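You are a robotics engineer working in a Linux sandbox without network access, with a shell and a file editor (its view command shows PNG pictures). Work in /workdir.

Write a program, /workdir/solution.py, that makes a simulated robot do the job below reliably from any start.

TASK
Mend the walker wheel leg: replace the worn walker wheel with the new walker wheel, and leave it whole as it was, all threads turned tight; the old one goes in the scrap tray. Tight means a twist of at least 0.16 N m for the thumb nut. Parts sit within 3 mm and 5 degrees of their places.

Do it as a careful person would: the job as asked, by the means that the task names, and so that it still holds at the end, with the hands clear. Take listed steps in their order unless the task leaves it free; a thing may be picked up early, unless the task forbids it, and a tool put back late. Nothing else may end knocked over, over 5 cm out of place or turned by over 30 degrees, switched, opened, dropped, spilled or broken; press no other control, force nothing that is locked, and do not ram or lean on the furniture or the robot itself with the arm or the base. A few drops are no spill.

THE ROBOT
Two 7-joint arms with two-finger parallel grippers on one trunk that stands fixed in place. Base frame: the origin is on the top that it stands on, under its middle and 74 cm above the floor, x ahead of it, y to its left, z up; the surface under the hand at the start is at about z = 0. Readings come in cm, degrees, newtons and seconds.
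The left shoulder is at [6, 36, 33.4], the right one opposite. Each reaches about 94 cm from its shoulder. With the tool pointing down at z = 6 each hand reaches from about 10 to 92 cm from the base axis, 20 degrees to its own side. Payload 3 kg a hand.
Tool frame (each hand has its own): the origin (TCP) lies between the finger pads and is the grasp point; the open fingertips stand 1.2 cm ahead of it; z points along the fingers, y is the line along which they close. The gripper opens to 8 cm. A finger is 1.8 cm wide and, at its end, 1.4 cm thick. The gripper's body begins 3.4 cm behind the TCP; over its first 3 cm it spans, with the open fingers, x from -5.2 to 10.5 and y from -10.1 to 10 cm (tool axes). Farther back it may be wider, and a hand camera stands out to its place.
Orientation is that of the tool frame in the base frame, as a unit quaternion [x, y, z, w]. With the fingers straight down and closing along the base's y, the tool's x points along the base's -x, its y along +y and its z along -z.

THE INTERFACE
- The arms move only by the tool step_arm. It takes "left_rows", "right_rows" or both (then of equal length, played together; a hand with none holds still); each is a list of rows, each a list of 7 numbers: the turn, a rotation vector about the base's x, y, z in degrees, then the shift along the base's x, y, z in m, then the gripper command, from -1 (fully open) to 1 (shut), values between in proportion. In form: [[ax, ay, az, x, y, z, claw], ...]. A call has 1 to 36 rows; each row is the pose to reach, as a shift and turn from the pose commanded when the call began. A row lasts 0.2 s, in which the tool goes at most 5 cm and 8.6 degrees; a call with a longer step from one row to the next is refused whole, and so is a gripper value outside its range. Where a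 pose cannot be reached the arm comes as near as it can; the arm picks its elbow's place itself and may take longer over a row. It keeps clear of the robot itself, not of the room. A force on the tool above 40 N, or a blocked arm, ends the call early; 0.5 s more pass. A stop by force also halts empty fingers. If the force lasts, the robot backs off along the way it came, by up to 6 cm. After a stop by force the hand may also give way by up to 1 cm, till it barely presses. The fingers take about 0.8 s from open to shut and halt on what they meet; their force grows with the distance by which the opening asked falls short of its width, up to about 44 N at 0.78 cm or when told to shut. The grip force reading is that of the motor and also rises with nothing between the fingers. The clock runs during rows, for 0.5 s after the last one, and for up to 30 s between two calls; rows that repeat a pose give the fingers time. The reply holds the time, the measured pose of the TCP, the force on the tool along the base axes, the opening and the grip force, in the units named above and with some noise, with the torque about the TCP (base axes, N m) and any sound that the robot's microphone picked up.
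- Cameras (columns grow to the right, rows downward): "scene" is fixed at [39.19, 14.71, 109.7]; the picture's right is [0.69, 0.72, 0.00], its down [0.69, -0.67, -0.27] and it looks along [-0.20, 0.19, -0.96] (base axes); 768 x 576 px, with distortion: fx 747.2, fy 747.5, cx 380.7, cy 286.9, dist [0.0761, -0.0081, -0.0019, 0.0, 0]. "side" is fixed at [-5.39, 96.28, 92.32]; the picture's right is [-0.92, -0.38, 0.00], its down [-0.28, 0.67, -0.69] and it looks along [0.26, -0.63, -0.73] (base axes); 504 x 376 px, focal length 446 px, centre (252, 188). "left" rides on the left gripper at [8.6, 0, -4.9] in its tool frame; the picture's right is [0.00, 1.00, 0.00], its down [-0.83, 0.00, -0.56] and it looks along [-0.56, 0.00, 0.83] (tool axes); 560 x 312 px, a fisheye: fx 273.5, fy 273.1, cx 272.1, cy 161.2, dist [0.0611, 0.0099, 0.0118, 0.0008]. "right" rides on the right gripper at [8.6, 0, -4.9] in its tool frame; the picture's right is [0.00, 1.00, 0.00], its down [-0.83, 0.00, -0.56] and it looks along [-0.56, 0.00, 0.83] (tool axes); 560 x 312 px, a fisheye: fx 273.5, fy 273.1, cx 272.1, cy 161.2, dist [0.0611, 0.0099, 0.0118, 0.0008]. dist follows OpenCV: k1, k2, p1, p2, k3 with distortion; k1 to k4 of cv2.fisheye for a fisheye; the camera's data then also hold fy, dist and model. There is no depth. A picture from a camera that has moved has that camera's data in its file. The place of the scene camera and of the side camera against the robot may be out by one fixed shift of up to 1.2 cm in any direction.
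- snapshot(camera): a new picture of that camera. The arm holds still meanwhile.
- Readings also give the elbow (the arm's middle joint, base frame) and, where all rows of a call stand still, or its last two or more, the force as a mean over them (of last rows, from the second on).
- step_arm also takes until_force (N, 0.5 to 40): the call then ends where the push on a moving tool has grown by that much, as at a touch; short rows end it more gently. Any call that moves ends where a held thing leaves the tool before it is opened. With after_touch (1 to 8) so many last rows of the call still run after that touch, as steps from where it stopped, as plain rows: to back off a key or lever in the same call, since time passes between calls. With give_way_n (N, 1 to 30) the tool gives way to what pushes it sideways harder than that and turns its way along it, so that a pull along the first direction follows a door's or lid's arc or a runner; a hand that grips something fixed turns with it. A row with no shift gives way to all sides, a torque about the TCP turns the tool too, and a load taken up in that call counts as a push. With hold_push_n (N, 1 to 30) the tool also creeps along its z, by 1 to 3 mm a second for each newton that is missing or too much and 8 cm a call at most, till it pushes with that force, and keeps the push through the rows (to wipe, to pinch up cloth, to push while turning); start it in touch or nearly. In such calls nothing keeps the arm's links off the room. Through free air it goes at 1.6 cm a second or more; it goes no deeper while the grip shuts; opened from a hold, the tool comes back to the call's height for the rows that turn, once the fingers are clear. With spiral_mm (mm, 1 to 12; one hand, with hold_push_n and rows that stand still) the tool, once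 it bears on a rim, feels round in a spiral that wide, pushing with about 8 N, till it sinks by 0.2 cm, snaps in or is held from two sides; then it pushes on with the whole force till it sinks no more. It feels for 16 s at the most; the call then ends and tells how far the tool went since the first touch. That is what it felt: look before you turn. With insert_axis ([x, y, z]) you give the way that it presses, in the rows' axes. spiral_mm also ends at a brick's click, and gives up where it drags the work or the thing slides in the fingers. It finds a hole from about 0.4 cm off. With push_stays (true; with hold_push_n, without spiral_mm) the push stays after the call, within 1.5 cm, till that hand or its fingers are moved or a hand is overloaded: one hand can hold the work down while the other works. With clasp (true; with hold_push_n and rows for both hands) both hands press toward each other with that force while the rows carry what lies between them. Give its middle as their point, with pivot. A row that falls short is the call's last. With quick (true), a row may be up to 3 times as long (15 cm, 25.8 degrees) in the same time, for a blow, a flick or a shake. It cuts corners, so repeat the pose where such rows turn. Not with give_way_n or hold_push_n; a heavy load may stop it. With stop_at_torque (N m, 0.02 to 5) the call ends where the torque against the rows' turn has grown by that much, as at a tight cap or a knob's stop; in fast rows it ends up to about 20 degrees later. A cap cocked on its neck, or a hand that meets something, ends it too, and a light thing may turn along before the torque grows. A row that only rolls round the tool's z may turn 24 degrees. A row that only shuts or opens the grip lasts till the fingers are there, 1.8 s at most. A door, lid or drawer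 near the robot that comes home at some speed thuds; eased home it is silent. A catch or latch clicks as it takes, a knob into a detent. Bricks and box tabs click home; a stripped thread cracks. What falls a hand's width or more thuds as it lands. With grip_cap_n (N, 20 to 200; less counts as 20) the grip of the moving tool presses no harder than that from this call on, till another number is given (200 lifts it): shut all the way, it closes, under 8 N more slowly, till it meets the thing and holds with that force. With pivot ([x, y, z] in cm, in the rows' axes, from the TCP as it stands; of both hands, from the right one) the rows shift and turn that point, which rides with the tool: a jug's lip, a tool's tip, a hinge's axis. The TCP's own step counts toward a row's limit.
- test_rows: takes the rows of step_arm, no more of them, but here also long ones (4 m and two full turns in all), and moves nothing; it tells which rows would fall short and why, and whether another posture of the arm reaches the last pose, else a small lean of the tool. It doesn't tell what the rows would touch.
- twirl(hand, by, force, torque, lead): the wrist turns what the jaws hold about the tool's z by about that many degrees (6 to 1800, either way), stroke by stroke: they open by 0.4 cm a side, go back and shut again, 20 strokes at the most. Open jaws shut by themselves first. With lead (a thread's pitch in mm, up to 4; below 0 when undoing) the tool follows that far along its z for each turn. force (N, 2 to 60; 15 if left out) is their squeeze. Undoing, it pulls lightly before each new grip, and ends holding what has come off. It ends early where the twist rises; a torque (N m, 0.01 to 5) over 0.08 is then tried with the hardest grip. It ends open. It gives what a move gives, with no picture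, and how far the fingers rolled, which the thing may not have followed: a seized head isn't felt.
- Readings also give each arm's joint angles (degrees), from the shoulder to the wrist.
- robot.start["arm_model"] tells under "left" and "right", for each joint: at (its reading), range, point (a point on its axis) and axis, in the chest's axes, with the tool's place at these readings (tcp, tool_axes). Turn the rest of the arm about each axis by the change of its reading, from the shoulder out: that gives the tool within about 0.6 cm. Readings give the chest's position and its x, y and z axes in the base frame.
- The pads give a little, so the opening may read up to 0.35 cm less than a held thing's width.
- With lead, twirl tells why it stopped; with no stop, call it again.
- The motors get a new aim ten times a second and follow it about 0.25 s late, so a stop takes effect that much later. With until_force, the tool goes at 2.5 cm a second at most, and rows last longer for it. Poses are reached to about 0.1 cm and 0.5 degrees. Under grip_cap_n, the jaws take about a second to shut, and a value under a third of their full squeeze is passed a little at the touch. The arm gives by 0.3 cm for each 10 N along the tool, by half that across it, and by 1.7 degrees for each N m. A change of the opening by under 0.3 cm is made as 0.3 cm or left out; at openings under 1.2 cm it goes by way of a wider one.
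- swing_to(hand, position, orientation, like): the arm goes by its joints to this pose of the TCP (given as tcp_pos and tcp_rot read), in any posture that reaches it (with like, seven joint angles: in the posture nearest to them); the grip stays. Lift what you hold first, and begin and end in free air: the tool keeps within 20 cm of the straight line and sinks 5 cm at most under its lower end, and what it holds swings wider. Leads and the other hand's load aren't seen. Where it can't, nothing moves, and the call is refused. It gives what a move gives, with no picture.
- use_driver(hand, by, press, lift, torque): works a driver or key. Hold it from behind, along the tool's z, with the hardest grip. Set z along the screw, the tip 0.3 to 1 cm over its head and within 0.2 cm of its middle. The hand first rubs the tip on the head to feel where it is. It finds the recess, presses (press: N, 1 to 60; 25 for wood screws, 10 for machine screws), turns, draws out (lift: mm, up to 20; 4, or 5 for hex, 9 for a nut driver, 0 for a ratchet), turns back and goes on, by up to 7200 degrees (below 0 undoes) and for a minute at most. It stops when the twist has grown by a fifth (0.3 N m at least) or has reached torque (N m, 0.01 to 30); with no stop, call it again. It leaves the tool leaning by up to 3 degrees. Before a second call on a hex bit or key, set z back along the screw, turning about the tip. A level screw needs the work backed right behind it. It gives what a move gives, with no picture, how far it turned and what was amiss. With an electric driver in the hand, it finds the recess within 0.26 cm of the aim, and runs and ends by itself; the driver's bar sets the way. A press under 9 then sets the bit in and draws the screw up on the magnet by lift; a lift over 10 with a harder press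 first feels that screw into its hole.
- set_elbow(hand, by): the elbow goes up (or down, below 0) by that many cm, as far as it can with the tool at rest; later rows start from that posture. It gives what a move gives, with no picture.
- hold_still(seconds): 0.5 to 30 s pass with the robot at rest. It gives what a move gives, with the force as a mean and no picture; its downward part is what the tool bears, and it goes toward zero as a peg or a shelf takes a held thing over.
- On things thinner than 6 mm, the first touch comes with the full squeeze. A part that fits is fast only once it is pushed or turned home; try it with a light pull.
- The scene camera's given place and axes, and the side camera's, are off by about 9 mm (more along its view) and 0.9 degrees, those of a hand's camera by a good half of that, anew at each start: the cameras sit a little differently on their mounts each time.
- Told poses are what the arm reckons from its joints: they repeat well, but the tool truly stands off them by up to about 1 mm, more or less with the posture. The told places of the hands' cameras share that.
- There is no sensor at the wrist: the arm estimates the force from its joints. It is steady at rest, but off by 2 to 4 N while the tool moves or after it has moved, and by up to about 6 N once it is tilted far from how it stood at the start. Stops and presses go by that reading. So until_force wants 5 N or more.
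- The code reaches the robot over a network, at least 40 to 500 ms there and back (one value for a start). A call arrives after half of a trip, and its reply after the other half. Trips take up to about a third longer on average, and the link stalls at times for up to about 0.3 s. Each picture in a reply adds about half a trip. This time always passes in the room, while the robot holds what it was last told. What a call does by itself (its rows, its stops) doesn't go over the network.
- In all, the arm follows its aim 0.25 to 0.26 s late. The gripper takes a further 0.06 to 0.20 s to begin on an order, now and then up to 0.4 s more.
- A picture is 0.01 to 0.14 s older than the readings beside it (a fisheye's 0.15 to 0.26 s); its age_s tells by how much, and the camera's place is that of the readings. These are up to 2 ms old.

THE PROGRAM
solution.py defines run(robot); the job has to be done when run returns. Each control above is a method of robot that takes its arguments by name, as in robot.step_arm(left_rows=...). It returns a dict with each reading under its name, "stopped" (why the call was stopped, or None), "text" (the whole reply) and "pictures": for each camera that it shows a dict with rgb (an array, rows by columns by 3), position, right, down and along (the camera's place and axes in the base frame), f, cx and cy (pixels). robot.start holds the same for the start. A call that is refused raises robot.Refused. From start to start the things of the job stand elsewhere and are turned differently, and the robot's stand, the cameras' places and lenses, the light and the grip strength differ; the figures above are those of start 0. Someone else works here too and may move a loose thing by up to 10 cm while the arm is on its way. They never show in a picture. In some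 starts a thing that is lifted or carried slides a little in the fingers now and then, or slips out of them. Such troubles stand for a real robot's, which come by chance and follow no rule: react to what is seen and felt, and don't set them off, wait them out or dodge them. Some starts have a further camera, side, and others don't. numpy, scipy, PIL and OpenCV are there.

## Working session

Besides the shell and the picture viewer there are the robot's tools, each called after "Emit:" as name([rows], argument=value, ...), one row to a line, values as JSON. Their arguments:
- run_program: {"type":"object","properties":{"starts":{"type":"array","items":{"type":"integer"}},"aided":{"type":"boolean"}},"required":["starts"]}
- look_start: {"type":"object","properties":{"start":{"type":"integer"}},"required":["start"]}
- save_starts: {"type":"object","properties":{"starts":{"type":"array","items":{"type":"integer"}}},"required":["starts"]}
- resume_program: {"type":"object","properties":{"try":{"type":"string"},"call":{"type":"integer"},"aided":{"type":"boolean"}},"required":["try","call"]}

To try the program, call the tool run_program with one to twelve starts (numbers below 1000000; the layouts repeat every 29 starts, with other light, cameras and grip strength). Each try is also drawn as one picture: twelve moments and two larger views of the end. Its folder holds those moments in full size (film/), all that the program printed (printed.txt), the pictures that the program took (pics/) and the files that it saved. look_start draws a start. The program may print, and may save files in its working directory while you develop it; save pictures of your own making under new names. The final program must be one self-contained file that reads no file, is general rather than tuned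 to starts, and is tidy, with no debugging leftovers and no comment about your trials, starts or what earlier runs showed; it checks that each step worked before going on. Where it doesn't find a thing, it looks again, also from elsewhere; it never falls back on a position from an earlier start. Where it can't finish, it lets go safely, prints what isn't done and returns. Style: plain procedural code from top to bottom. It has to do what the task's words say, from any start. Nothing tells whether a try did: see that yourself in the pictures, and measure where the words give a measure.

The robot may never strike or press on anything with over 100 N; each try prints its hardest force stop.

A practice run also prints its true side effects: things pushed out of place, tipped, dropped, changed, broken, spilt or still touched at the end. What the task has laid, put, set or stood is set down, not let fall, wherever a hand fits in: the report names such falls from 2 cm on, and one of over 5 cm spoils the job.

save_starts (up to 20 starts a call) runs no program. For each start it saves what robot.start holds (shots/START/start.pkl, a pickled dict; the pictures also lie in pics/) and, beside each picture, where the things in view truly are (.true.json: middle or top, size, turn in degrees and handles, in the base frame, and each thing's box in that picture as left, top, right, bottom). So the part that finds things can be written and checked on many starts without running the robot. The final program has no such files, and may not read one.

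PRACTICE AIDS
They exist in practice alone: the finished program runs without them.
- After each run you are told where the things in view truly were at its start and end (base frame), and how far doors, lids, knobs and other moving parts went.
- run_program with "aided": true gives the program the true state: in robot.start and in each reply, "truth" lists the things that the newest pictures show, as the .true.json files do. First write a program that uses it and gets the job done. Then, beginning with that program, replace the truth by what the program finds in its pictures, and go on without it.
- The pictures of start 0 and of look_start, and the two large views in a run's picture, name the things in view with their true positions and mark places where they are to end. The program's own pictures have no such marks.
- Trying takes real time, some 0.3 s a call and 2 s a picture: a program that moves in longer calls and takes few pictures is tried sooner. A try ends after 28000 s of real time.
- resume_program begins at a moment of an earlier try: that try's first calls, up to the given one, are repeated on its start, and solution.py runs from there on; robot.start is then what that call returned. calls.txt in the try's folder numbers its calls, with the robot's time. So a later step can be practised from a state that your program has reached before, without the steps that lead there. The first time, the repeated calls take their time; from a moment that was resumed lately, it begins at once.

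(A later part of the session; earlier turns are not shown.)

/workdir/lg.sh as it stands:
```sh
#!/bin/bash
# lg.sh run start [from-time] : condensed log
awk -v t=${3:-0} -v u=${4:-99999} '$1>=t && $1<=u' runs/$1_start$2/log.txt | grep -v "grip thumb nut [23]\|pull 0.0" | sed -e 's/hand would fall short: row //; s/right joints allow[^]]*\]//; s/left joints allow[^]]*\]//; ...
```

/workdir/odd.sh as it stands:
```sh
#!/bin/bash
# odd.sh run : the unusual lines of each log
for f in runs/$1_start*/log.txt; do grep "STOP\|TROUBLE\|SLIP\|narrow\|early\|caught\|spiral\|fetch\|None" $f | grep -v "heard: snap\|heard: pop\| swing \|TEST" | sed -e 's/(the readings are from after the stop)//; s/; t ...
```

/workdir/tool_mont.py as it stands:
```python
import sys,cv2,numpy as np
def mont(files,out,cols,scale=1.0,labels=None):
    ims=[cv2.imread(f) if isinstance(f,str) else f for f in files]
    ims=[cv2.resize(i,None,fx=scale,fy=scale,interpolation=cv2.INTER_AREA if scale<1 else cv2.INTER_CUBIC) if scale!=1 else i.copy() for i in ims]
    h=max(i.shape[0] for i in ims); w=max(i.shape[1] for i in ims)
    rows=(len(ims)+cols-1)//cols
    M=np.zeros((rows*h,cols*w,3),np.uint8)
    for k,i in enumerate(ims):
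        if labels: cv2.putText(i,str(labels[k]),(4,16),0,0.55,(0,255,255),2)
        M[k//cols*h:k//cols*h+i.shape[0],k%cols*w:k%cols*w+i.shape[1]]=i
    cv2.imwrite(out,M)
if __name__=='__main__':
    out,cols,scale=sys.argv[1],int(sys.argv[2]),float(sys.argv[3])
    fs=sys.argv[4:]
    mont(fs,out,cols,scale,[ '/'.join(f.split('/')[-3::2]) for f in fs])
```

View /workdir/runs/055_start237/film.png

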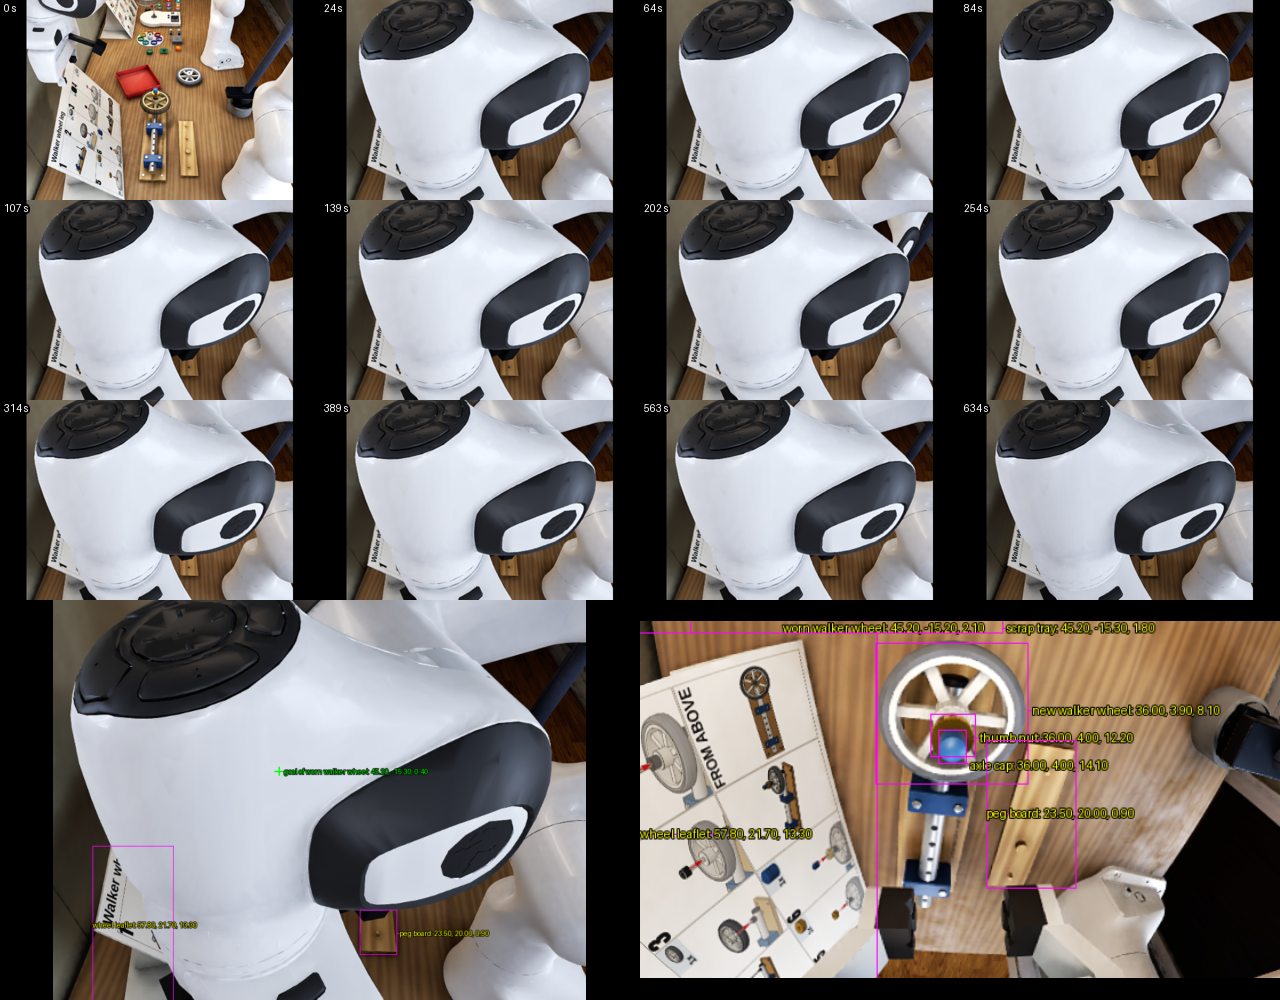

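Emit:
run_program(starts=[246,247,248,249,250,251,252,253,254,255,256,257])

```text
start 246: the program ran to its end; ended at 752 s after 394 calls; force stops 1, the hardest at 40 N; side effects: none; picture: runs/056_start246/film.png
truly, at the start (base frame, cm): new walker wheel middle [9.5, -16.2, 1.7], turned 15.0 degrees; spacer bush middle [36.0, 9.0, 10.5], turned -90.0 degrees; axle washer middle [36.0, 9.0, 11.3], turned -90.0 degrees; thumb nut middle [36.0, 9.0, 12.2], turned -90.0 degrees; axle cap middle [36.0, 9.0, 14.1], turned -90.0 degrees; worn walker wheel middle [36.0, 9.0, 8.1], turned -90.0 degrees; scrap top [36.9, -13.2, 0.4], turned -58.0 degrees; wheel leaflet middle [61.1, 18.6, 13.3], turned -90.0 degrees; peg board middle [23.5, 25.0, 0.9], turned -90.0 degrees; scrap tray middle [36.9, -13.2, 1.8], turned -58.0 degrees; knurled knob middle [41.0, -36.0, 1.0], turned -90.0 degrees
truly, at the end (base frame, cm): new walker wheel middle [36.1, 9.0, 8.1], turned 20.0 degrees; spacer bush middle [36.0, 9.1, 10.5], turned -115.0 degrees; axle washer middle [36.0, 9.0, 11.3], turned 48.0 degrees; thumb nut middle [36.0, 9.0, 12.2], turned 177.0 degrees; axle cap middle [36.0, 9.0, 14.1], turned -90.0 degrees; worn walker wheel middle [37.0, -13.2, 2.1], turned -90.0 degrees; scrap top [36.9, -13.2, 0.4], turned -58.0 degrees; wheel leaflet middle [61.1, 18.6, 13.3], turned -90.0 degrees; peg board middle [23.5, 25.0, 0.9], turned -90.0 degrees; scrap tray middle [36.9, -13.2, 1.8], turned -58.0 degrees
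Done.

start 247: the program ran to its end; ended at 666 s after 370 calls; force stops 0; side effects: none; picture: runs/056_start247/film.png
truly, at the start (base frame, cm): new walker wheel middle [12.3, -18.9, 1.7], turned -41.0 degrees; spacer bush middle [36.0, 4.0, 10.5], turned -90.0 degrees; axle washer middle [36.0, 4.0, 11.3], turned -90.0 degrees; thumb nut middle [36.0, 4.0, 12.2], turned -90.0 degrees; axle cap middle [36.0, 4.0, 14.1], turned -90.0 degrees; worn walker wheel middle [36.0, 4.0, 8.1], turned -90.0 degrees; scrap top [53.5, -17.5, 0.4], turned -60.0 degrees; wheel leaflet middle [56.7, 21.3, 13.3], turned -87.0 degrees; scrap tray middle [53.5, -17.5, 1.8], turned -60.0 degrees; knurled knob middle [41.0, -41.0, 1.0], turned -90.0 degrees; window lid middle [33.0, -42.5, 1.2], turned -90.0 degrees
truly, at the end (base frame, cm): new walker wheel middle [36.0, 3.9, 8.1], turned 50.0 degrees; spacer bush middle [36.1, 4.0, 10.5], turned -92.0 degrees; axle washer middle [36.0, 4.0, 11.3], turned -60.0 degrees; thumb nut middle [36.0, 4.0, 12.2], turned -82.0 degrees; axle cap middle [36.0, 4.0, 14.1], turned -73.0 degrees; worn walker wheel middle [53.6, -17.5, 2.1], turned -62.0 degrees; scrap top [53.5, -17.5, 0.4], turned -60.0 degrees; wheel leaflet middle [56.7, 21.3, 13.3], turned -87.0 degrees; peg board middle [23.5, 20.0, 0.9], turned -90.0 degrees; scrap tray middle [53.5, -17.5, 1.8], turned -60.0 degrees
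Done.

start 248: the program ran to its end; ended at 795 s after 443 calls; force stops 1, the hardest at 40 N; side effects: none; picture: runs/056_start248/film.png
truly, at the start (base frame, cm): new walker wheel middle [18.3, -17.3, 1.7], turned 110.0 degrees; spacer bush middle [36.0, -1.0, 10.5], turned -90.0 degrees; axle washer middle [36.0, -1.0, 11.3], turned -90.0 degrees; thumb nut middle [36.0, -1.0, 12.2], turned -90.0 degrees; axle cap middle [36.0, -1.0, 14.1], turned -90.0 degrees; worn walker wheel middle [36.0, -1.0, 8.1], turned -90.0 degrees; scrap top [40.2, -27.0, 0.4], turned -79.0 degrees; wheel leaflet middle [56.1, 17.9, 13.3], turned -82.0 degrees; knurled knob middle [41.0, -46.0, 1.0], turned -90.0 degrees; scrap tray middle [40.2, -27.0, 1.8], turned -79.0 degrees
truly, at the end (base frame, cm): new walker wheel middle [36.1, -1.0, 8.1], turned 130.0 degrees; spacer bush middle [36.0, -1.0, 10.5], turned -1.0 degrees; axle washer middle [36.0, -1.1, 11.3], turned -91.0 degrees; thumb nut middle [36.0, -1.0, 12.2], turned 175.0 degrees; axle cap middle [36.0, -1.0, 14.1], turned -73.0 degrees; worn walker wheel middle [40.3, -27.0, 2.1], turned -105.0 degrees; scrap top [40.2, -27.0, 0.4], turned -79.0 degrees; wheel leaflet middle [56.1, 17.9, 13.3], turned -82.0 degrees; peg board middle [23.5, 15.0, 0.9], turned -90.0 degrees; scrap tray middle [40.2, -27.0, 1.8], turned -79.0 degrees
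Done.

start 249: the program ran to its end; ended at 573 s after 334 calls; force stops 0; side effects: none; picture: runs/056_start249/film.png
truly, at the start (base frame, cm): new walker wheel middle [12.9, -13.1, 1.7], turned 164.0 degrees; spacer bush middle [36.0, -6.0, 10.5], turned -90.0 degrees; axle washer middle [36.0, -6.0, 11.3], turned -90.0 degrees; thumb nut middle [36.0, -6.0, 12.2], turned -90.0 degrees; axle cap middle [36.0, -6.0, 14.1], turned -90.0 degrees; worn walker wheel middle [36.0, -6.0, 8.1], turned -90.0 degrees; scrap top [35.4, -21.9, 0.4], turned -75.0 degrees; wheel leaflet middle [55.6, 11.7, 13.3], turned -93.0 degrees; knurled knob middle [41.0, -51.0, 1.0], turned -90.0 degrees; scrap tray middle [35.4, -21.9, 1.8], turned -75.0 degrees; window lid middle [33.0, -52.5, 1.2], turned -90.0 degrees
truly, at the end (base frame, cm): new walker wheel middle [36.0, -6.0, 8.1], turned 166.0 degrees; spacer bush middle [36.0, -6.0, 10.5], turned -90.0 degrees; axle washer middle [36.0, -6.0, 11.3], turned -110.0 degrees; thumb nut middle [36.0, -6.0, 12.2], turned 170.0 degrees; axle cap middle [36.0, -6.0, 14.1], turned 0.0 degrees; worn walker wheel middle [35.4, -21.9, 2.1], turned -129.0 degrees; scrap top [35.4, -21.9, 0.4], turned -75.0 degrees; scrap tray middle [35.4, -21.9, 1.8], turned -75.0 degrees; wheel leaflet middle [55.6, 11.7, 13.3], turned -93.0 degrees; peg board middle [23.5, 10.0, 0.9], turned -90.0 degrees
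Done.

start 250: the program ran to its end; ended at 683 s after 379 calls; force stops 0; side effects: none; picture: runs/056_start250/film.png
truly, at the start (base frame, cm): new walker wheel middle [22.5, -18.0, 1.7], turned -148.0 degrees; spacer bush middle [36.0, 14.0, 10.5], turned -90.0 degrees; axle washer middle [36.0, 14.0, 11.3], turned -90.0 degrees; thumb nut middle [36.0, 14.0, 12.2], turned -90.0 degrees; axle cap middle [36.0, 14.0, 14.1], turned -90.0 degrees; worn walker wheel middle [36.0, 14.0, 8.1], turned -90.0 degrees; scrap top [45.5, -7.8, 0.4], turned -61.0 degrees; wheel leaflet middle [60.5, 30.2, 13.3], turned -86.0 degrees
truly, at the end (base frame, cm): new walker wheel middle [36.0, 14.0, 8.1], turned -148.0 degrees; spacer bush middle [36.0, 14.1, 10.5], turned -76.0 degrees; axle washer middle [36.0, 14.0, 11.3], turned -97.0 degrees; thumb nut middle [36.0, 14.0, 12.2], turned 138.0 degrees; axle cap middle [36.0, 14.0, 14.1], turned -120.0 degrees; worn walker wheel middle [45.4, -7.8, 2.1], turned -93.0 degrees; scrap top [45.5, -7.8, 0.4], turned -61.0 degrees; peg board middle [23.5, 30.0, 0.9], turned -90.0 degrees; wheel leaflet middle [60.5, 30.2, 13.3], turned -86.0 degrees; scrap tray middle [45.5, -7.8, 1.8], turned -61.0 degrees
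Done.

start 251: the program ran to its end; ended at 648 s after 351 calls; force stops 0; side effects: none; picture: runs/056_start251/film.png
truly, at the start (base frame, cm): new walker wheel middle [20.9, -25.8, 1.7], turned 86.0 degrees; spacer bush middle [36.0, -6.0, 10.5], turned -90.0 degrees; axle washer middle [36.0, -6.0, 11.3], turned -90.0 degrees; thumb nut middle [36.0, -6.0, 12.2], turned -90.0 degrees; axle cap middle [36.0, -6.0, 14.1], turned -90.0 degrees; worn walker wheel middle [36.0, -6.0, 8.1], turned -90.0 degrees; scrap top [49.0, -29.1, 0.4], turned -116.0 degrees; wheel leaflet middle [54.7, 5.4, 13.3], turned -90.0 degrees; knurled knob middle [41.0, -51.0, 1.0], turned -90.0 degrees; scrap tray middle [49.0, -29.1, 1.8], turned -116.0 degrees; window lid middle [33.0, -52.5, 1.2], turned -90.0 degrees; cup wheel middle [41.5, -65.5, 1.5], turned -50.0 degrees; alarm lens middle [25.0, -54.5, 1.2], turned -90.0 degrees
truly, at the end (base frame, cm): new walker wheel middle [36.0, -6.0, 8.1], turned 92.0 degrees; spacer bush middle [36.0, -5.9, 10.5], turned -90.0 degrees; axle washer middle [36.1, -6.0, 11.3], turned -90.0 degrees; thumb nut middle [36.0, -6.0, 12.2], turned 140.0 degrees; axle cap middle [36.0, -6.0, 14.1], turned 73.0 degrees; worn walker wheel middle [49.0, -29.0, 2.1], turned 154.0 degrees; scrap top [49.0, -29.1, 0.4], turned -116.0 degrees; wheel leaflet middle [54.7, 5.4, 13.3], turned -90.0 degrees; peg board middle [23.5, 10.0, 0.9], turned -90.0 degrees; scrap tray middle [49.0, -29.1, 1.8], turned -116.0 degrees
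Done.

start 252: the program ran to its end; ended at 792 s after 453 calls; force stops 0; side effects: none; picture: runs/056_start252/film.png
truly, at the start (base frame, cm): new walker wheel middle [18.3, -14.4, 1.7], turned -38.0 degrees; spacer bush middle [36.0, 4.0, 10.5], turned -90.0 degrees; axle washer middle [36.0, 4.0, 11.3], turned -90.0 degrees; thumb nut middle [36.0, 4.0, 12.2], turned -90.0 degrees; axle cap middle [36.0, 4.0, 14.1], turned -90.0 degrees; worn walker wheel middle [36.0, 4.0, 8.1], turned -90.0 degrees; scrap top [51.9, -19.2, 0.4], turned -89.0 degrees; scrap tray middle [51.9, -19.2, 1.8], turned -89.0 degrees; wheel leaflet middle [59.6, 17.3, 13.3], turned -85.0 degrees; knurled knob middle [41.0, -41.0, 1.0], turned -90.0 degrees; window lid middle [33.0, -42.5, 1.2], turned -90.0 degrees
truly, at the end (base frame, cm): new walker wheel middle [36.0, 4.1, 8.1], turned -36.0 degrees; spacer bush middle [36.0, 4.1, 10.5], turned -150.0 degrees; axle washer middle [36.1, 4.0, 11.3], turned 104.0 degrees; thumb nut middle [36.0, 4.0, 12.2], turned 133.0 degrees; axle cap middle [36.0, 4.0, 14.1], turned -92.0 degrees; worn walker wheel middle [52.1, -19.2, 2.1], turned -83.0 degrees; scrap top [51.9, -19.2, 0.4], turned -89.0 degrees; wheel leaflet middle [59.6, 17.3, 13.3], turned -85.0 degrees; peg board middle [23.5, 20.0, 0.9], turned -90.0 degrees; scrap tray middle [51.9, -19.2, 1.8], turned -89.0 degrees
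Done.

start 253: the program ran to its end; ended at 694 s after 353 calls; force stops 0; side effects: none; picture: runs/056_start253/film.png
truly, at the start (base frame, cm): new walker wheel middle [17.2, 2.3, 1.7], turned -35.0 degrees; spacer bush middle [31.0, 9.0, 10.5], turned -90.0 degrees; axle washer middle [31.0, 9.0, 11.3], turned -90.0 degrees; thumb nut middle [31.0, 9.0, 12.2], turned -90.0 degrees; axle cap middle [31.0, 9.0, 14.1], turned -90.0 degrees; worn walker wheel middle [31.0, 9.0, 8.1], turned -90.0 degrees; scrap top [36.4, -17.6, 0.4], turned -98.0 degrees; wheel leaflet middle [50.6, 27.7, 13.3], turned -92.0 degrees; scrap tray middle [36.4, -17.6, 1.8], turned -98.0 degrees
truly, at the end (base frame, cm): new walker wheel middle [31.1, 9.0, 8.1], turned -37.0 degrees; spacer bush middle [31.0, 9.1, 10.5], turned -95.0 degrees; axle washer middle [31.0, 9.1, 11.3], turned -97.0 degrees; thumb nut middle [31.0, 9.0, 12.2], turned -86.0 degrees; axle cap middle [31.0, 9.0, 14.1], turned 166.0 degrees; worn walker wheel middle [36.4, -17.5, 2.1], turned -89.0 degrees; scrap top [36.4, -17.6, 0.4], turned -98.0 degrees; wheel leaflet middle [50.6, 27.7, 13.3], turned -92.0 degrees; peg board middle [18.5, 25.0, 0.9], turned -90.0 degrees; scrap tray middle [36.4, -17.6, 1.8], turned -98.0 degrees
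Done.

start 254: the program ran to its end; ended at 1219 s after 741 calls; force stops 0; side effects: none; picture: runs/056_start254/film.png
truly, at the start (base frame, cm): new walker wheel middle [16.8, 7.4, 1.7], turned 91.0 degrees; spacer bush middle [31.0, 14.0, 10.5], turned -90.0 degrees; axle washer middle [31.0, 14.0, 11.3], turned -90.0 degrees; thumb nut middle [31.0, 14.0, 12.2], turned -90.0 degrees; axle cap middle [31.0, 14.0, 14.1], turned -90.0 degrees; worn walker wheel middle [31.0, 14.0, 8.1], turned -90.0 degrees; scrap top [38.3, -5.9, 0.4], turned -111.0 degrees; wheel leaflet middle [53.0, 34.7, 13.3], turned -95.0 degrees; tablet stand middle [73.1, 51.7, 54.5], turned 85.0 degrees; tablet computer middle [74.8, 51.6, 57.1], turned 85.0 degrees; scrap tray middle [38.3, -5.9, 1.8], turned -111.0 degrees; peg board middle [18.5, 30.0, 0.9], turned -90.0 degrees
truly, at the end (base frame, cm): new walker wheel middle [31.0, 14.0, 8.1], turned 84.0 degrees; spacer bush middle [31.0, 14.1, 10.5], turned -50.0 degrees; axle washer middle [46.5, -1.3, 1.7], turned 171.0 degrees; thumb nut middle [4.8, 16.0, 0.7], turned 156.0 degrees; axle cap middle [43.0, 6.0, 0.9], turned -90.0 degrees; worn walker wheel middle [38.2, -5.9, 2.1], turned -95.0 degrees; scrap top [38.3, -5.9, 0.4], turned -111.0 degrees; knurled knob middle [36.0, -31.0, 1.0], turned -90.0 degrees; window lid middle [28.0, -32.5, 1.2], turned -90.0 degrees; cup wheel middle [36.5, -45.5, 1.5], turned -50.0 degrees; alarm lens middle [20.0, -34.5, 1.2], turned -90.0 degrees; battery hatch middle [20.5, -43.5, 1.1], turned -90.0 degrees; dispenser battery middle [24.0, -53.0, 0.7], turned -90.0 degrees; scrap tray middle [38.3, -5.9, 1.8], turned -111.0 degrees; dispenser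 battery middle [19.0, -53.0, 0.7], turned -90.0 degrees; tablet stand middle [73.1, 51.7, 54.5], turned 85.0 degrees
Stopped: the right arm finds no clear way. Not done: put the washer on, put the thumb nut on, put the axle cap on

start 255: the program ran to its end; ended at 640 s after 361 calls; force stops 0; side effects: none; picture: runs/056_start255/film.png
truly, at the start (base frame, cm): new walker wheel middle [11.1, -21.2, 1.7], turned -156.0 degrees; spacer bush middle [36.0, -1.0, 10.5], turned -90.0 degrees; axle washer middle [36.0, -1.0, 11.3], turned -90.0 degrees; thumb nut middle [36.0, -1.0, 12.2], turned -90.0 degrees; axle cap middle [36.0, -1.0, 14.1], turned -90.0 degrees; worn walker wheel middle [36.0, -1.0, 8.1], turned -90.0 degrees; scrap top [32.7, -16.6, 0.4], turned -101.0 degrees; wheel leaflet middle [55.4, 13.4, 13.3], turned -89.0 degrees; knurled knob middle [41.0, -46.0, 1.0], turned -90.0 degrees; scrap tray middle [32.7, -16.6, 1.8], turned -101.0 degrees
truly, at the end (base frame, cm): new walker wheel middle [36.0, -1.0, 8.1], turned -123.0 degrees; spacer bush middle [36.0, -1.0, 10.5], turned 44.0 degrees; axle washer middle [36.0, -1.0, 11.3], turned -90.0 degrees; thumb nut middle [36.0, -1.0, 12.2], turned 174.0 degrees; axle cap middle [36.0, -1.0, 14.1], turned -17.0 degrees; worn walker wheel middle [32.8, -16.5, 2.1], turned -133.0 degrees; scrap top [32.7, -16.6, 0.4], turned -101.0 degrees; wheel leaflet middle [55.4, 13.4, 13.3], turned -89.0 degrees; scrap tray middle [32.7, -16.6, 1.8], turned -101.0 degrees; peg board middle [23.5, 15.0, 0.9], turned -90.0 degrees
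Done.

start 256: the program ran to its end; ended at 572 s after 332 calls; force stops 0; side effects: none; picture: runs/056_start256/film.png
truly, at the start (base frame, cm): new walker wheel middle [5.9, -18.8, 1.7], turned 86.0 degrees; spacer bush middle [36.0, 4.0, 10.5], turned -90.0 degrees; axle washer middle [36.0, 4.0, 11.3], turned -90.0 degrees; thumb nut middle [36.0, 4.0, 12.2], turned -90.0 degrees; axle cap middle [36.0, 4.0, 14.1], turned -90.0 degrees; worn walker wheel middle [36.0, 4.0, 8.1], turned -90.0 degrees; scrap top [40.6, -22.2, 0.4], turned -105.0 degrees; wheel leaflet middle [57.7, 18.2, 13.3], turned -95.0 degrees; scrap tray middle [40.6, -22.2, 1.8], turned -105.0 degrees
truly, at the end (base frame, cm): new walker wheel middle [36.0, 4.1, 8.1], turned 90.0 degrees; spacer bush middle [36.0, 4.1, 10.5], turned -91.0 degrees; axle washer middle [36.0, 4.1, 11.3], turned -105.0 degrees; thumb nut middle [36.0, 4.0, 12.2], turned -82.0 degrees; axle cap middle [36.0, 4.0, 14.1], turned -74.0 degrees; worn walker wheel middle [40.7, -22.2, 2.1], turned -91.0 degrees; scrap top [40.6, -22.2, 0.4], turned -105.0 degrees; wheel leaflet middle [57.7, 18.2, 13.3], turned -95.0 degrees; peg board middle [23.5, 20.0, 0.9], turned -90.0 degrees; scrap tray middle [40.6, -22.2, 1.8], turned -105.0 degrees
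Done.

start 257: the program ran to its end; ended at 655 s after 384 calls; force stops 0; side effects: none; picture: runs/056_start257/film.png
truly, at the start (base frame, cm): new walker wheel middle [15.5, -8.1, 1.7], turned -127.0 degrees; spacer bush middle [36.0, 14.0, 10.5], turned -90.0 degrees; axle washer middle [36.0, 14.0, 11.3], turned -90.0 degrees; thumb nut middle [36.0, 14.0, 12.2], turned -90.0 degrees; axle cap middle [36.0, 14.0, 14.1], turned -90.0 degrees; worn walker wheel middle [36.0, 14.0, 8.1], turned -90.0 degrees; scrap top [39.9, -12.6, 0.4], turned -119.0 degrees; wheel leaflet middle [58.2, 24.0, 13.3], turned -92.0 degrees; scrap tray middle [39.9, -12.6, 1.8], turned -119.0 degrees; knurled knob middle [41.0, -31.0, 1.0], turned -90.0 degrees
truly, at the end (base frame, cm): new walker wheel middle [36.0, 14.0, 8.1], turned -127.0 degrees; spacer bush middle [36.1, 14.0, 10.5], turned 75.0 degrees; axle washer middle [36.1, 14.0, 11.3], turned 159.0 degrees; thumb nut middle [36.0, 14.0, 12.2], turned 151.0 degrees; axle cap middle [36.0, 14.0, 14.1], turned -121.0 degrees; worn walker wheel middle [40.0, -12.9, 2.1], turned -96.0 degrees; scrap top [39.9, -12.6, 0.4], turned -119.0 degrees; wheel leaflet middle [58.2, 24.0, 13.3], turned -92.0 degrees; peg board middle [23.5, 30.0, 0.9], turned -90.0 degrees; scrap tray middle [39.9, -12.6, 1.8], turned -119.0 degrees
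Done.
```

```bash
cd /workdir; W=140 ./lg.sh 056 254 | grep -v "TEST\| part \|swing" | cut -c1-140 | head -70; ./odd.sh 056 | grep -v ^254
```

```text
 11 survey 0.87 [31.5 14. 7.15] 0.41 [31.5 14. 90.68] 0.7 [53.04 35.26 85.33]
 25 mount right [ 0.04 0.04 -1.48 -0.1 0.06 -0.21 30.88 14.01] 0.2 [0.87 0.83 0.82 0.97 0.91]
 25 wheel new wheel 0.22 [75.08 18.01 2.25]
 25 wheel new wheel 0.91 [16.68 7.41 2.25]
 25 wheel new wheel 0.24 [33.08 29.61 2.25]
 25 tray 0.95 [38.12 -5.83 69.5 ]
 35 grip axle cap 1.68 [30.91 14.08 14.59]
 37 STOP None ["", 'heard: pop'] [30.9 14.07 16.58] 1.68
 51 parked axle cap [42.9 6.09 1.27] [108.73 0. ] 5.5 0
 160 pull 0.5
 178 parked thumb nut [ 4.86 16.01 1.32] [225.9 -0.21] 5.5 0
 194 grip washer 2.5 [30.89 13.99 12.29]
 209 parked washer [ 52.85 -12.04 1.29] [147.13 0. ] 7 0
 227 grip spacer 1.8 [30.9 14.01 11.3 ]
 245 parked spacer [48.89 6.09 1.5 ] [104.22 0.41] 5.5 0
 250 tray 0.98 [38.12 -5.83 68.5 ]
 250 search tray [38.12 -5.83 0. ] [38.12 -5.83 68.5 ]
 255 wheel worn wheel 0.94 [30.88 14.01 8.65]
 255 fit worn wheel [30.87 13.98 8.67 0.23 0.34] right [30.88 14.01 19.15 98.55 34. ] [30.88 14.01 10.15 98.55 34. ]
 263 grip worn wheel 2.93 [30.91 14. 10.14]
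 270 held wheel 0.57 [-0.02 -0. -0.06 -0.19 0.12]
 277 laid [38.15 -5.86 0.38] [38.12 -5.83 0.4 ]
 280 wheel worn wheel 0.94 [38.12 -5.83 2.65]
 280 in tray [38.12 -5.83 0.4 ] [38.12 -5.83 69.5 ]
 285 wheel new wheel 0.54 [16.68 7.21 2.25]
 285 fit new wheel [16.77 7.39 2.27 -0.51 0.45] right [16.68 7.41 12.75 61.18 34. ] [16.68 7.41 3.75 61.18 34. ]
 291 grip new wheel 2.86 [16.75 7.39 3.74]
 297 held wheel 0.58 [-0.07 0.03 0.03 -0.37 -0.07]
 308 seat [30.88 14.08 6.42]
 312 mounted [30.88 14.03 8.66 -0.44 0.27]
 315 fit spacer [48.81 5.93 0. 0. 0. ] 0.72 0.17 [48.89 6.08 1.2 59.46 0. ]
 325 ref spacer 1.55 [ 0.05 0.2 -0.14] 0.52 [-0.02 1.55 1.69]
 326 grip spacer 1.8 [48.82 5.95 1.56]
 332 held [-0.03 0.52 0. ] 0.5
 341 helix [ 0.78 -0.85 -4.2 ] [ 3.4 -4.6 0.8]
 347 down spacer 10.02
 354 fit washer [ 52.7 -12.03 0. 0. 0. ] 0.77 0.15 [ 52.85 -12.04 1.2 147.1 0. ]
 363 ref washer 1.16 [ 0.21 -0.12 0.11] 0.65 [-0.09 1.16 1.05]
 364 grip washer 2.5 [ 52.6 -12.02 1.16]
 368 STOP stopped in row 5 (right hand): the held thing left the tool; [""] [43.39 1.82 12.72] 0.0
 368 SLIP washer [43.39 1.82 12.72]
 385 pose washer 0.31 [35. -8.71 1.43] [0.68 0.62 0.39] 4
 385 search washer [43.39 1.82 0. ] None
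 405 pose washer 0.33 [32.54 -9.05 1.82] [-0.8 -0.43 -0.41] 4
 405 search washer [43.39 1.82 0. ] None
 427 pose washer 0.35 [32.3 11.89 7.32] [ 0.25 -0.28 0.93] 4
 448 pose washer 0.38 [27.32 14.41 8.14] [-0.07 -0.09 0.99] 4
 448 search washer [30.88 14.01 8.65] None
 470 pose washer 0.12 [54.49 -9.41 1.81] [ 0.07 0.14 -0.99] 4
 486 pose washer 0.15 [ 52.3 -10.31 2.58] [-0.19 -0.3 0.93] 4
 486 search washer [58.39 1.82 0. ] None
 502 pose washer 0.27 [52.71 20.72 0.22] [-0.27 -0.08 0.96] 2
 505 pose washer 0.23 [52.9 19.84 -0.53] [-0.2 -0.03 0.98] 2
 505 search washer [48.03 16.09 0. ] None
 524 pose washer 0.28 [31.02 24.06 2.72] [-0.01 0.99 0.15] 4
 524 search washer [31.25 10.64 0. ] None
 546 pose washer 0.33 [33.85 -5.4 3.17] [-0.75 0.06 0.65] 4
 562 pose washer 0.3 [39.15 -3.02 1.98] [-0.17 -0.05 0.98] 4
 562 search washer [31.25 -7. 0. ] None
 569 search washer [ 48.03 -12.45 0. ] None
 575 pose washer 0.5 [54.72 38.38 -0.63] [ 0.24 -0. -0.97] 1
 591 pose washer 0.3 [33.12 38.65 0.54] [ 0.35 0.21 -0.91] 4
 591 search washer [43.39 33.82 0. ] None
 591 narrow robot 0.5 -0.06 33.11
 599 narrow robot 1.77 -0.73 20.42
 618 pose washer 0.33 [27.84 24.54 1.62] [-0.97 -0.05 -0.24] 4
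 635 pose washer 0.21 [31.42 24.13 -0.81] [ 0.29 -0.39 0.88] 4
 635 search washer [20.76 24.45 0. ] None
 656 pose washer 0.13 [25.39 -0.84 -0.52] [-0.05 -0.2 0.98] 4
 656 search washer [11.39 1.82 0. ] None
246  219 STOP stopped in row 7 (right hand): the held thing left the tool [] [36.03 8.92 14.73] 0.72
246  219 SLIP washer [36.03 8.92 14.73]
246  472 STOP stopped in row 1 (right hand): the force on the tool passed its limit at 40 N [, 'stops so far: 1, the hardest at 40 N'] [18.02 1.07 1.53] 0.63
248  679 fetch axle cap [ 59.27 -8.58 1.52 102.22 -16. ] 0.0 [59.25 -8.6 1.48]
248  682 narrow new wheel 2.15 -0.35 5.85
248  682 narrow robot 1.56 -0.94 5.82
248  682 narrow new wheel 2.19 -0.31 5.82
248  682 narrow robot 1.05 -1.45 5.67
248  682 narrow new wheel 2.39 -0.11 5.97
248  682 narrow robot 1.75 -0.75 5.97
248  788 STOP stopped in row 12 (right hand): the force on the tool passed its limit at 40 N [, 'stops so far: 1, the hardest at 40 N'] [35.97 -0.86 14.26] 1.7
250  192 park: early touch [27.92 1.96 2.07]
252  180 park: early touch [ 36.14 -11.9 1.9 ]
252  188 STOP stopped in row 23 (right hand): the held thing left the tool [, 'heard: thud'] [ 37.79 -10.77 10.1 ] 0.0
252  188 SLIP thumb nut [ 37.79 -10.77 10.1 ]
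252  345 STOP stopped in row 4 (right hand): the held thing left the tool [] [ 18.29 -14.43 6.73] 0.0
252  345 SLIP new wheel [ 18.29 -14.43 6.73]
252  566 STOP stopped in row 4 (right hand): the held thing left the tool [] [ 36.11 -11.9 7.19] 0.0
252  566 SLIP thumb nut [ 36.11 -11.9 7.19]
```

```bash
cd /workdir && W=140 ./lg.sh 056 254 656 | grep -v "TEST\| part \|swing\|narrow" | cut -c1-120 | tail -32; ls runs/056_start254/pics | grep png | wc -l; grep snapshot runs/056_start254/calls.txt | awk '$2>360 && $2<430' | tr '\n' ';'; ls runs/056_start254/pics | grep png | sed -n 18,36p | tr '\n' ' '
```

```text
 935 pose washer 0.24 [31.31 23.92 -1.15] [-0.42 0.06 0.91] 4
 935 search washer [20.76 24.45 0. ] None
 954 pose washer 0.33 [ 5.33 -0.58 1.32] [ 0.85 0.06 -0.52] 3
 954 search washer [11.39 1.82 0. ] None
 977 pose washer 0.46 [ 35.66 -31.07 1.24] [0.27 0.14 0.95] 4
 998 pose washer 0.46 [ 35.73 -31.16 1.22] [0.24 0.24 0.94] 4
 998 search washer [ 20.76 -20.81 0. ] None
 998 TROUBLE the washer was not found
1016 search washer [43.39 1.82 0. ] None
1032 pose washer 0.32 [42.13 -4.59 3.37] [-0.71 -0.35 -0.61] 4
1032 search washer [43.39 1.82 0. ] None
1054 pose washer 0.35 [26.85 14.5 8.41] [-0.93 0.19 0.32] 4
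1073 pose washer 0.34 [30.61 21.24 7.52] [-0.97 0.07 0.24] 4
1073 search washer [30.88 14.01 8.65] None
1096 pose washer 0.12 [54.62 -8.94 2.38] [ 0.28 0.34 -0.9 ] 4
1096 search washer [58.39 1.82 0. ] None
1113 pose washer 0.27 [52.79 20.57 0.17] [-0.34 0.03 0.94] 2
1117 pose washer 0.25 [52.75 19.56 0.22] [ 0.2 -0.14 -0.97] 2
1117 search washer [48.03 16.09 0. ] None
1123 search washer [31.25 10.64 0. ] None
1127 search washer [31.25 -7. 0. ] None
1130 search washer [ 48.03 -12.45 0. ] None
1135 pose washer 0.5 [54.8 38.44 -0.77] [ 0.3 0.05 -0.95] 1
1135 pose washer 0.49 [54.78 38.78 2.83] [-0.96 -0.2 0.21] 1
1135 search washer [43.39 33.82 0. ] None
1163 pose washer 0.23 [31.69 23.97 -0.97] [ 0.36 -0.28 0.89] 4
1163 search washer [20.76 24.45 0. ] None
1178 search washer [11.39 1.82 0. ] None
1192 pose washer 0.49 [ 35.96 -31.3 -0.52] [-0.14 0.15 0.98] 4
1212 pose washer 0.55 [ 36.03 -31.31 -0.32] [-0.11 0.13 0.99] 4
1212 search washer [ 20.76 -20.81 0. ] [ 36.03 -31.31 -0.45]
1212 TROUBLE the right arm finds no clear way
170
254 363.2 s snapshot;263 372.4 s snapshot;266 378.9 s snapshot;269 381.3 s snapshot;272 385.1 s snapshot;275 392.2 s snapshot;278 398.5 s snapshot;281 400.9 s snapshot;284 404.7 s snapshot;287 411.7 s snapshot;290 418.0 s snapshot;293 423.3 s snapshot;296 427.4 s snapshot;243_right.png 252_right.png 255_right.png 265_right.png 271_right.png 285_right.png 295_right.png 304_right.png 307_right.png 311_right.png 314_right.png 317_right.png 320_right.png 323_right.png 327_right.png 330_right.png 333_right.png 336_right.png 340_right.png 
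```

```bash
cd /workdir/runs/056_start254/pics && python3 ../../../tool_mont.py ../../../m.png 3 1.2 304_right.png 307_right.png 311_right.png 314_right.png 317_right.png 320_right.png 323_right.png 327_right.png 330_right.png
```

```text
(no output)
```

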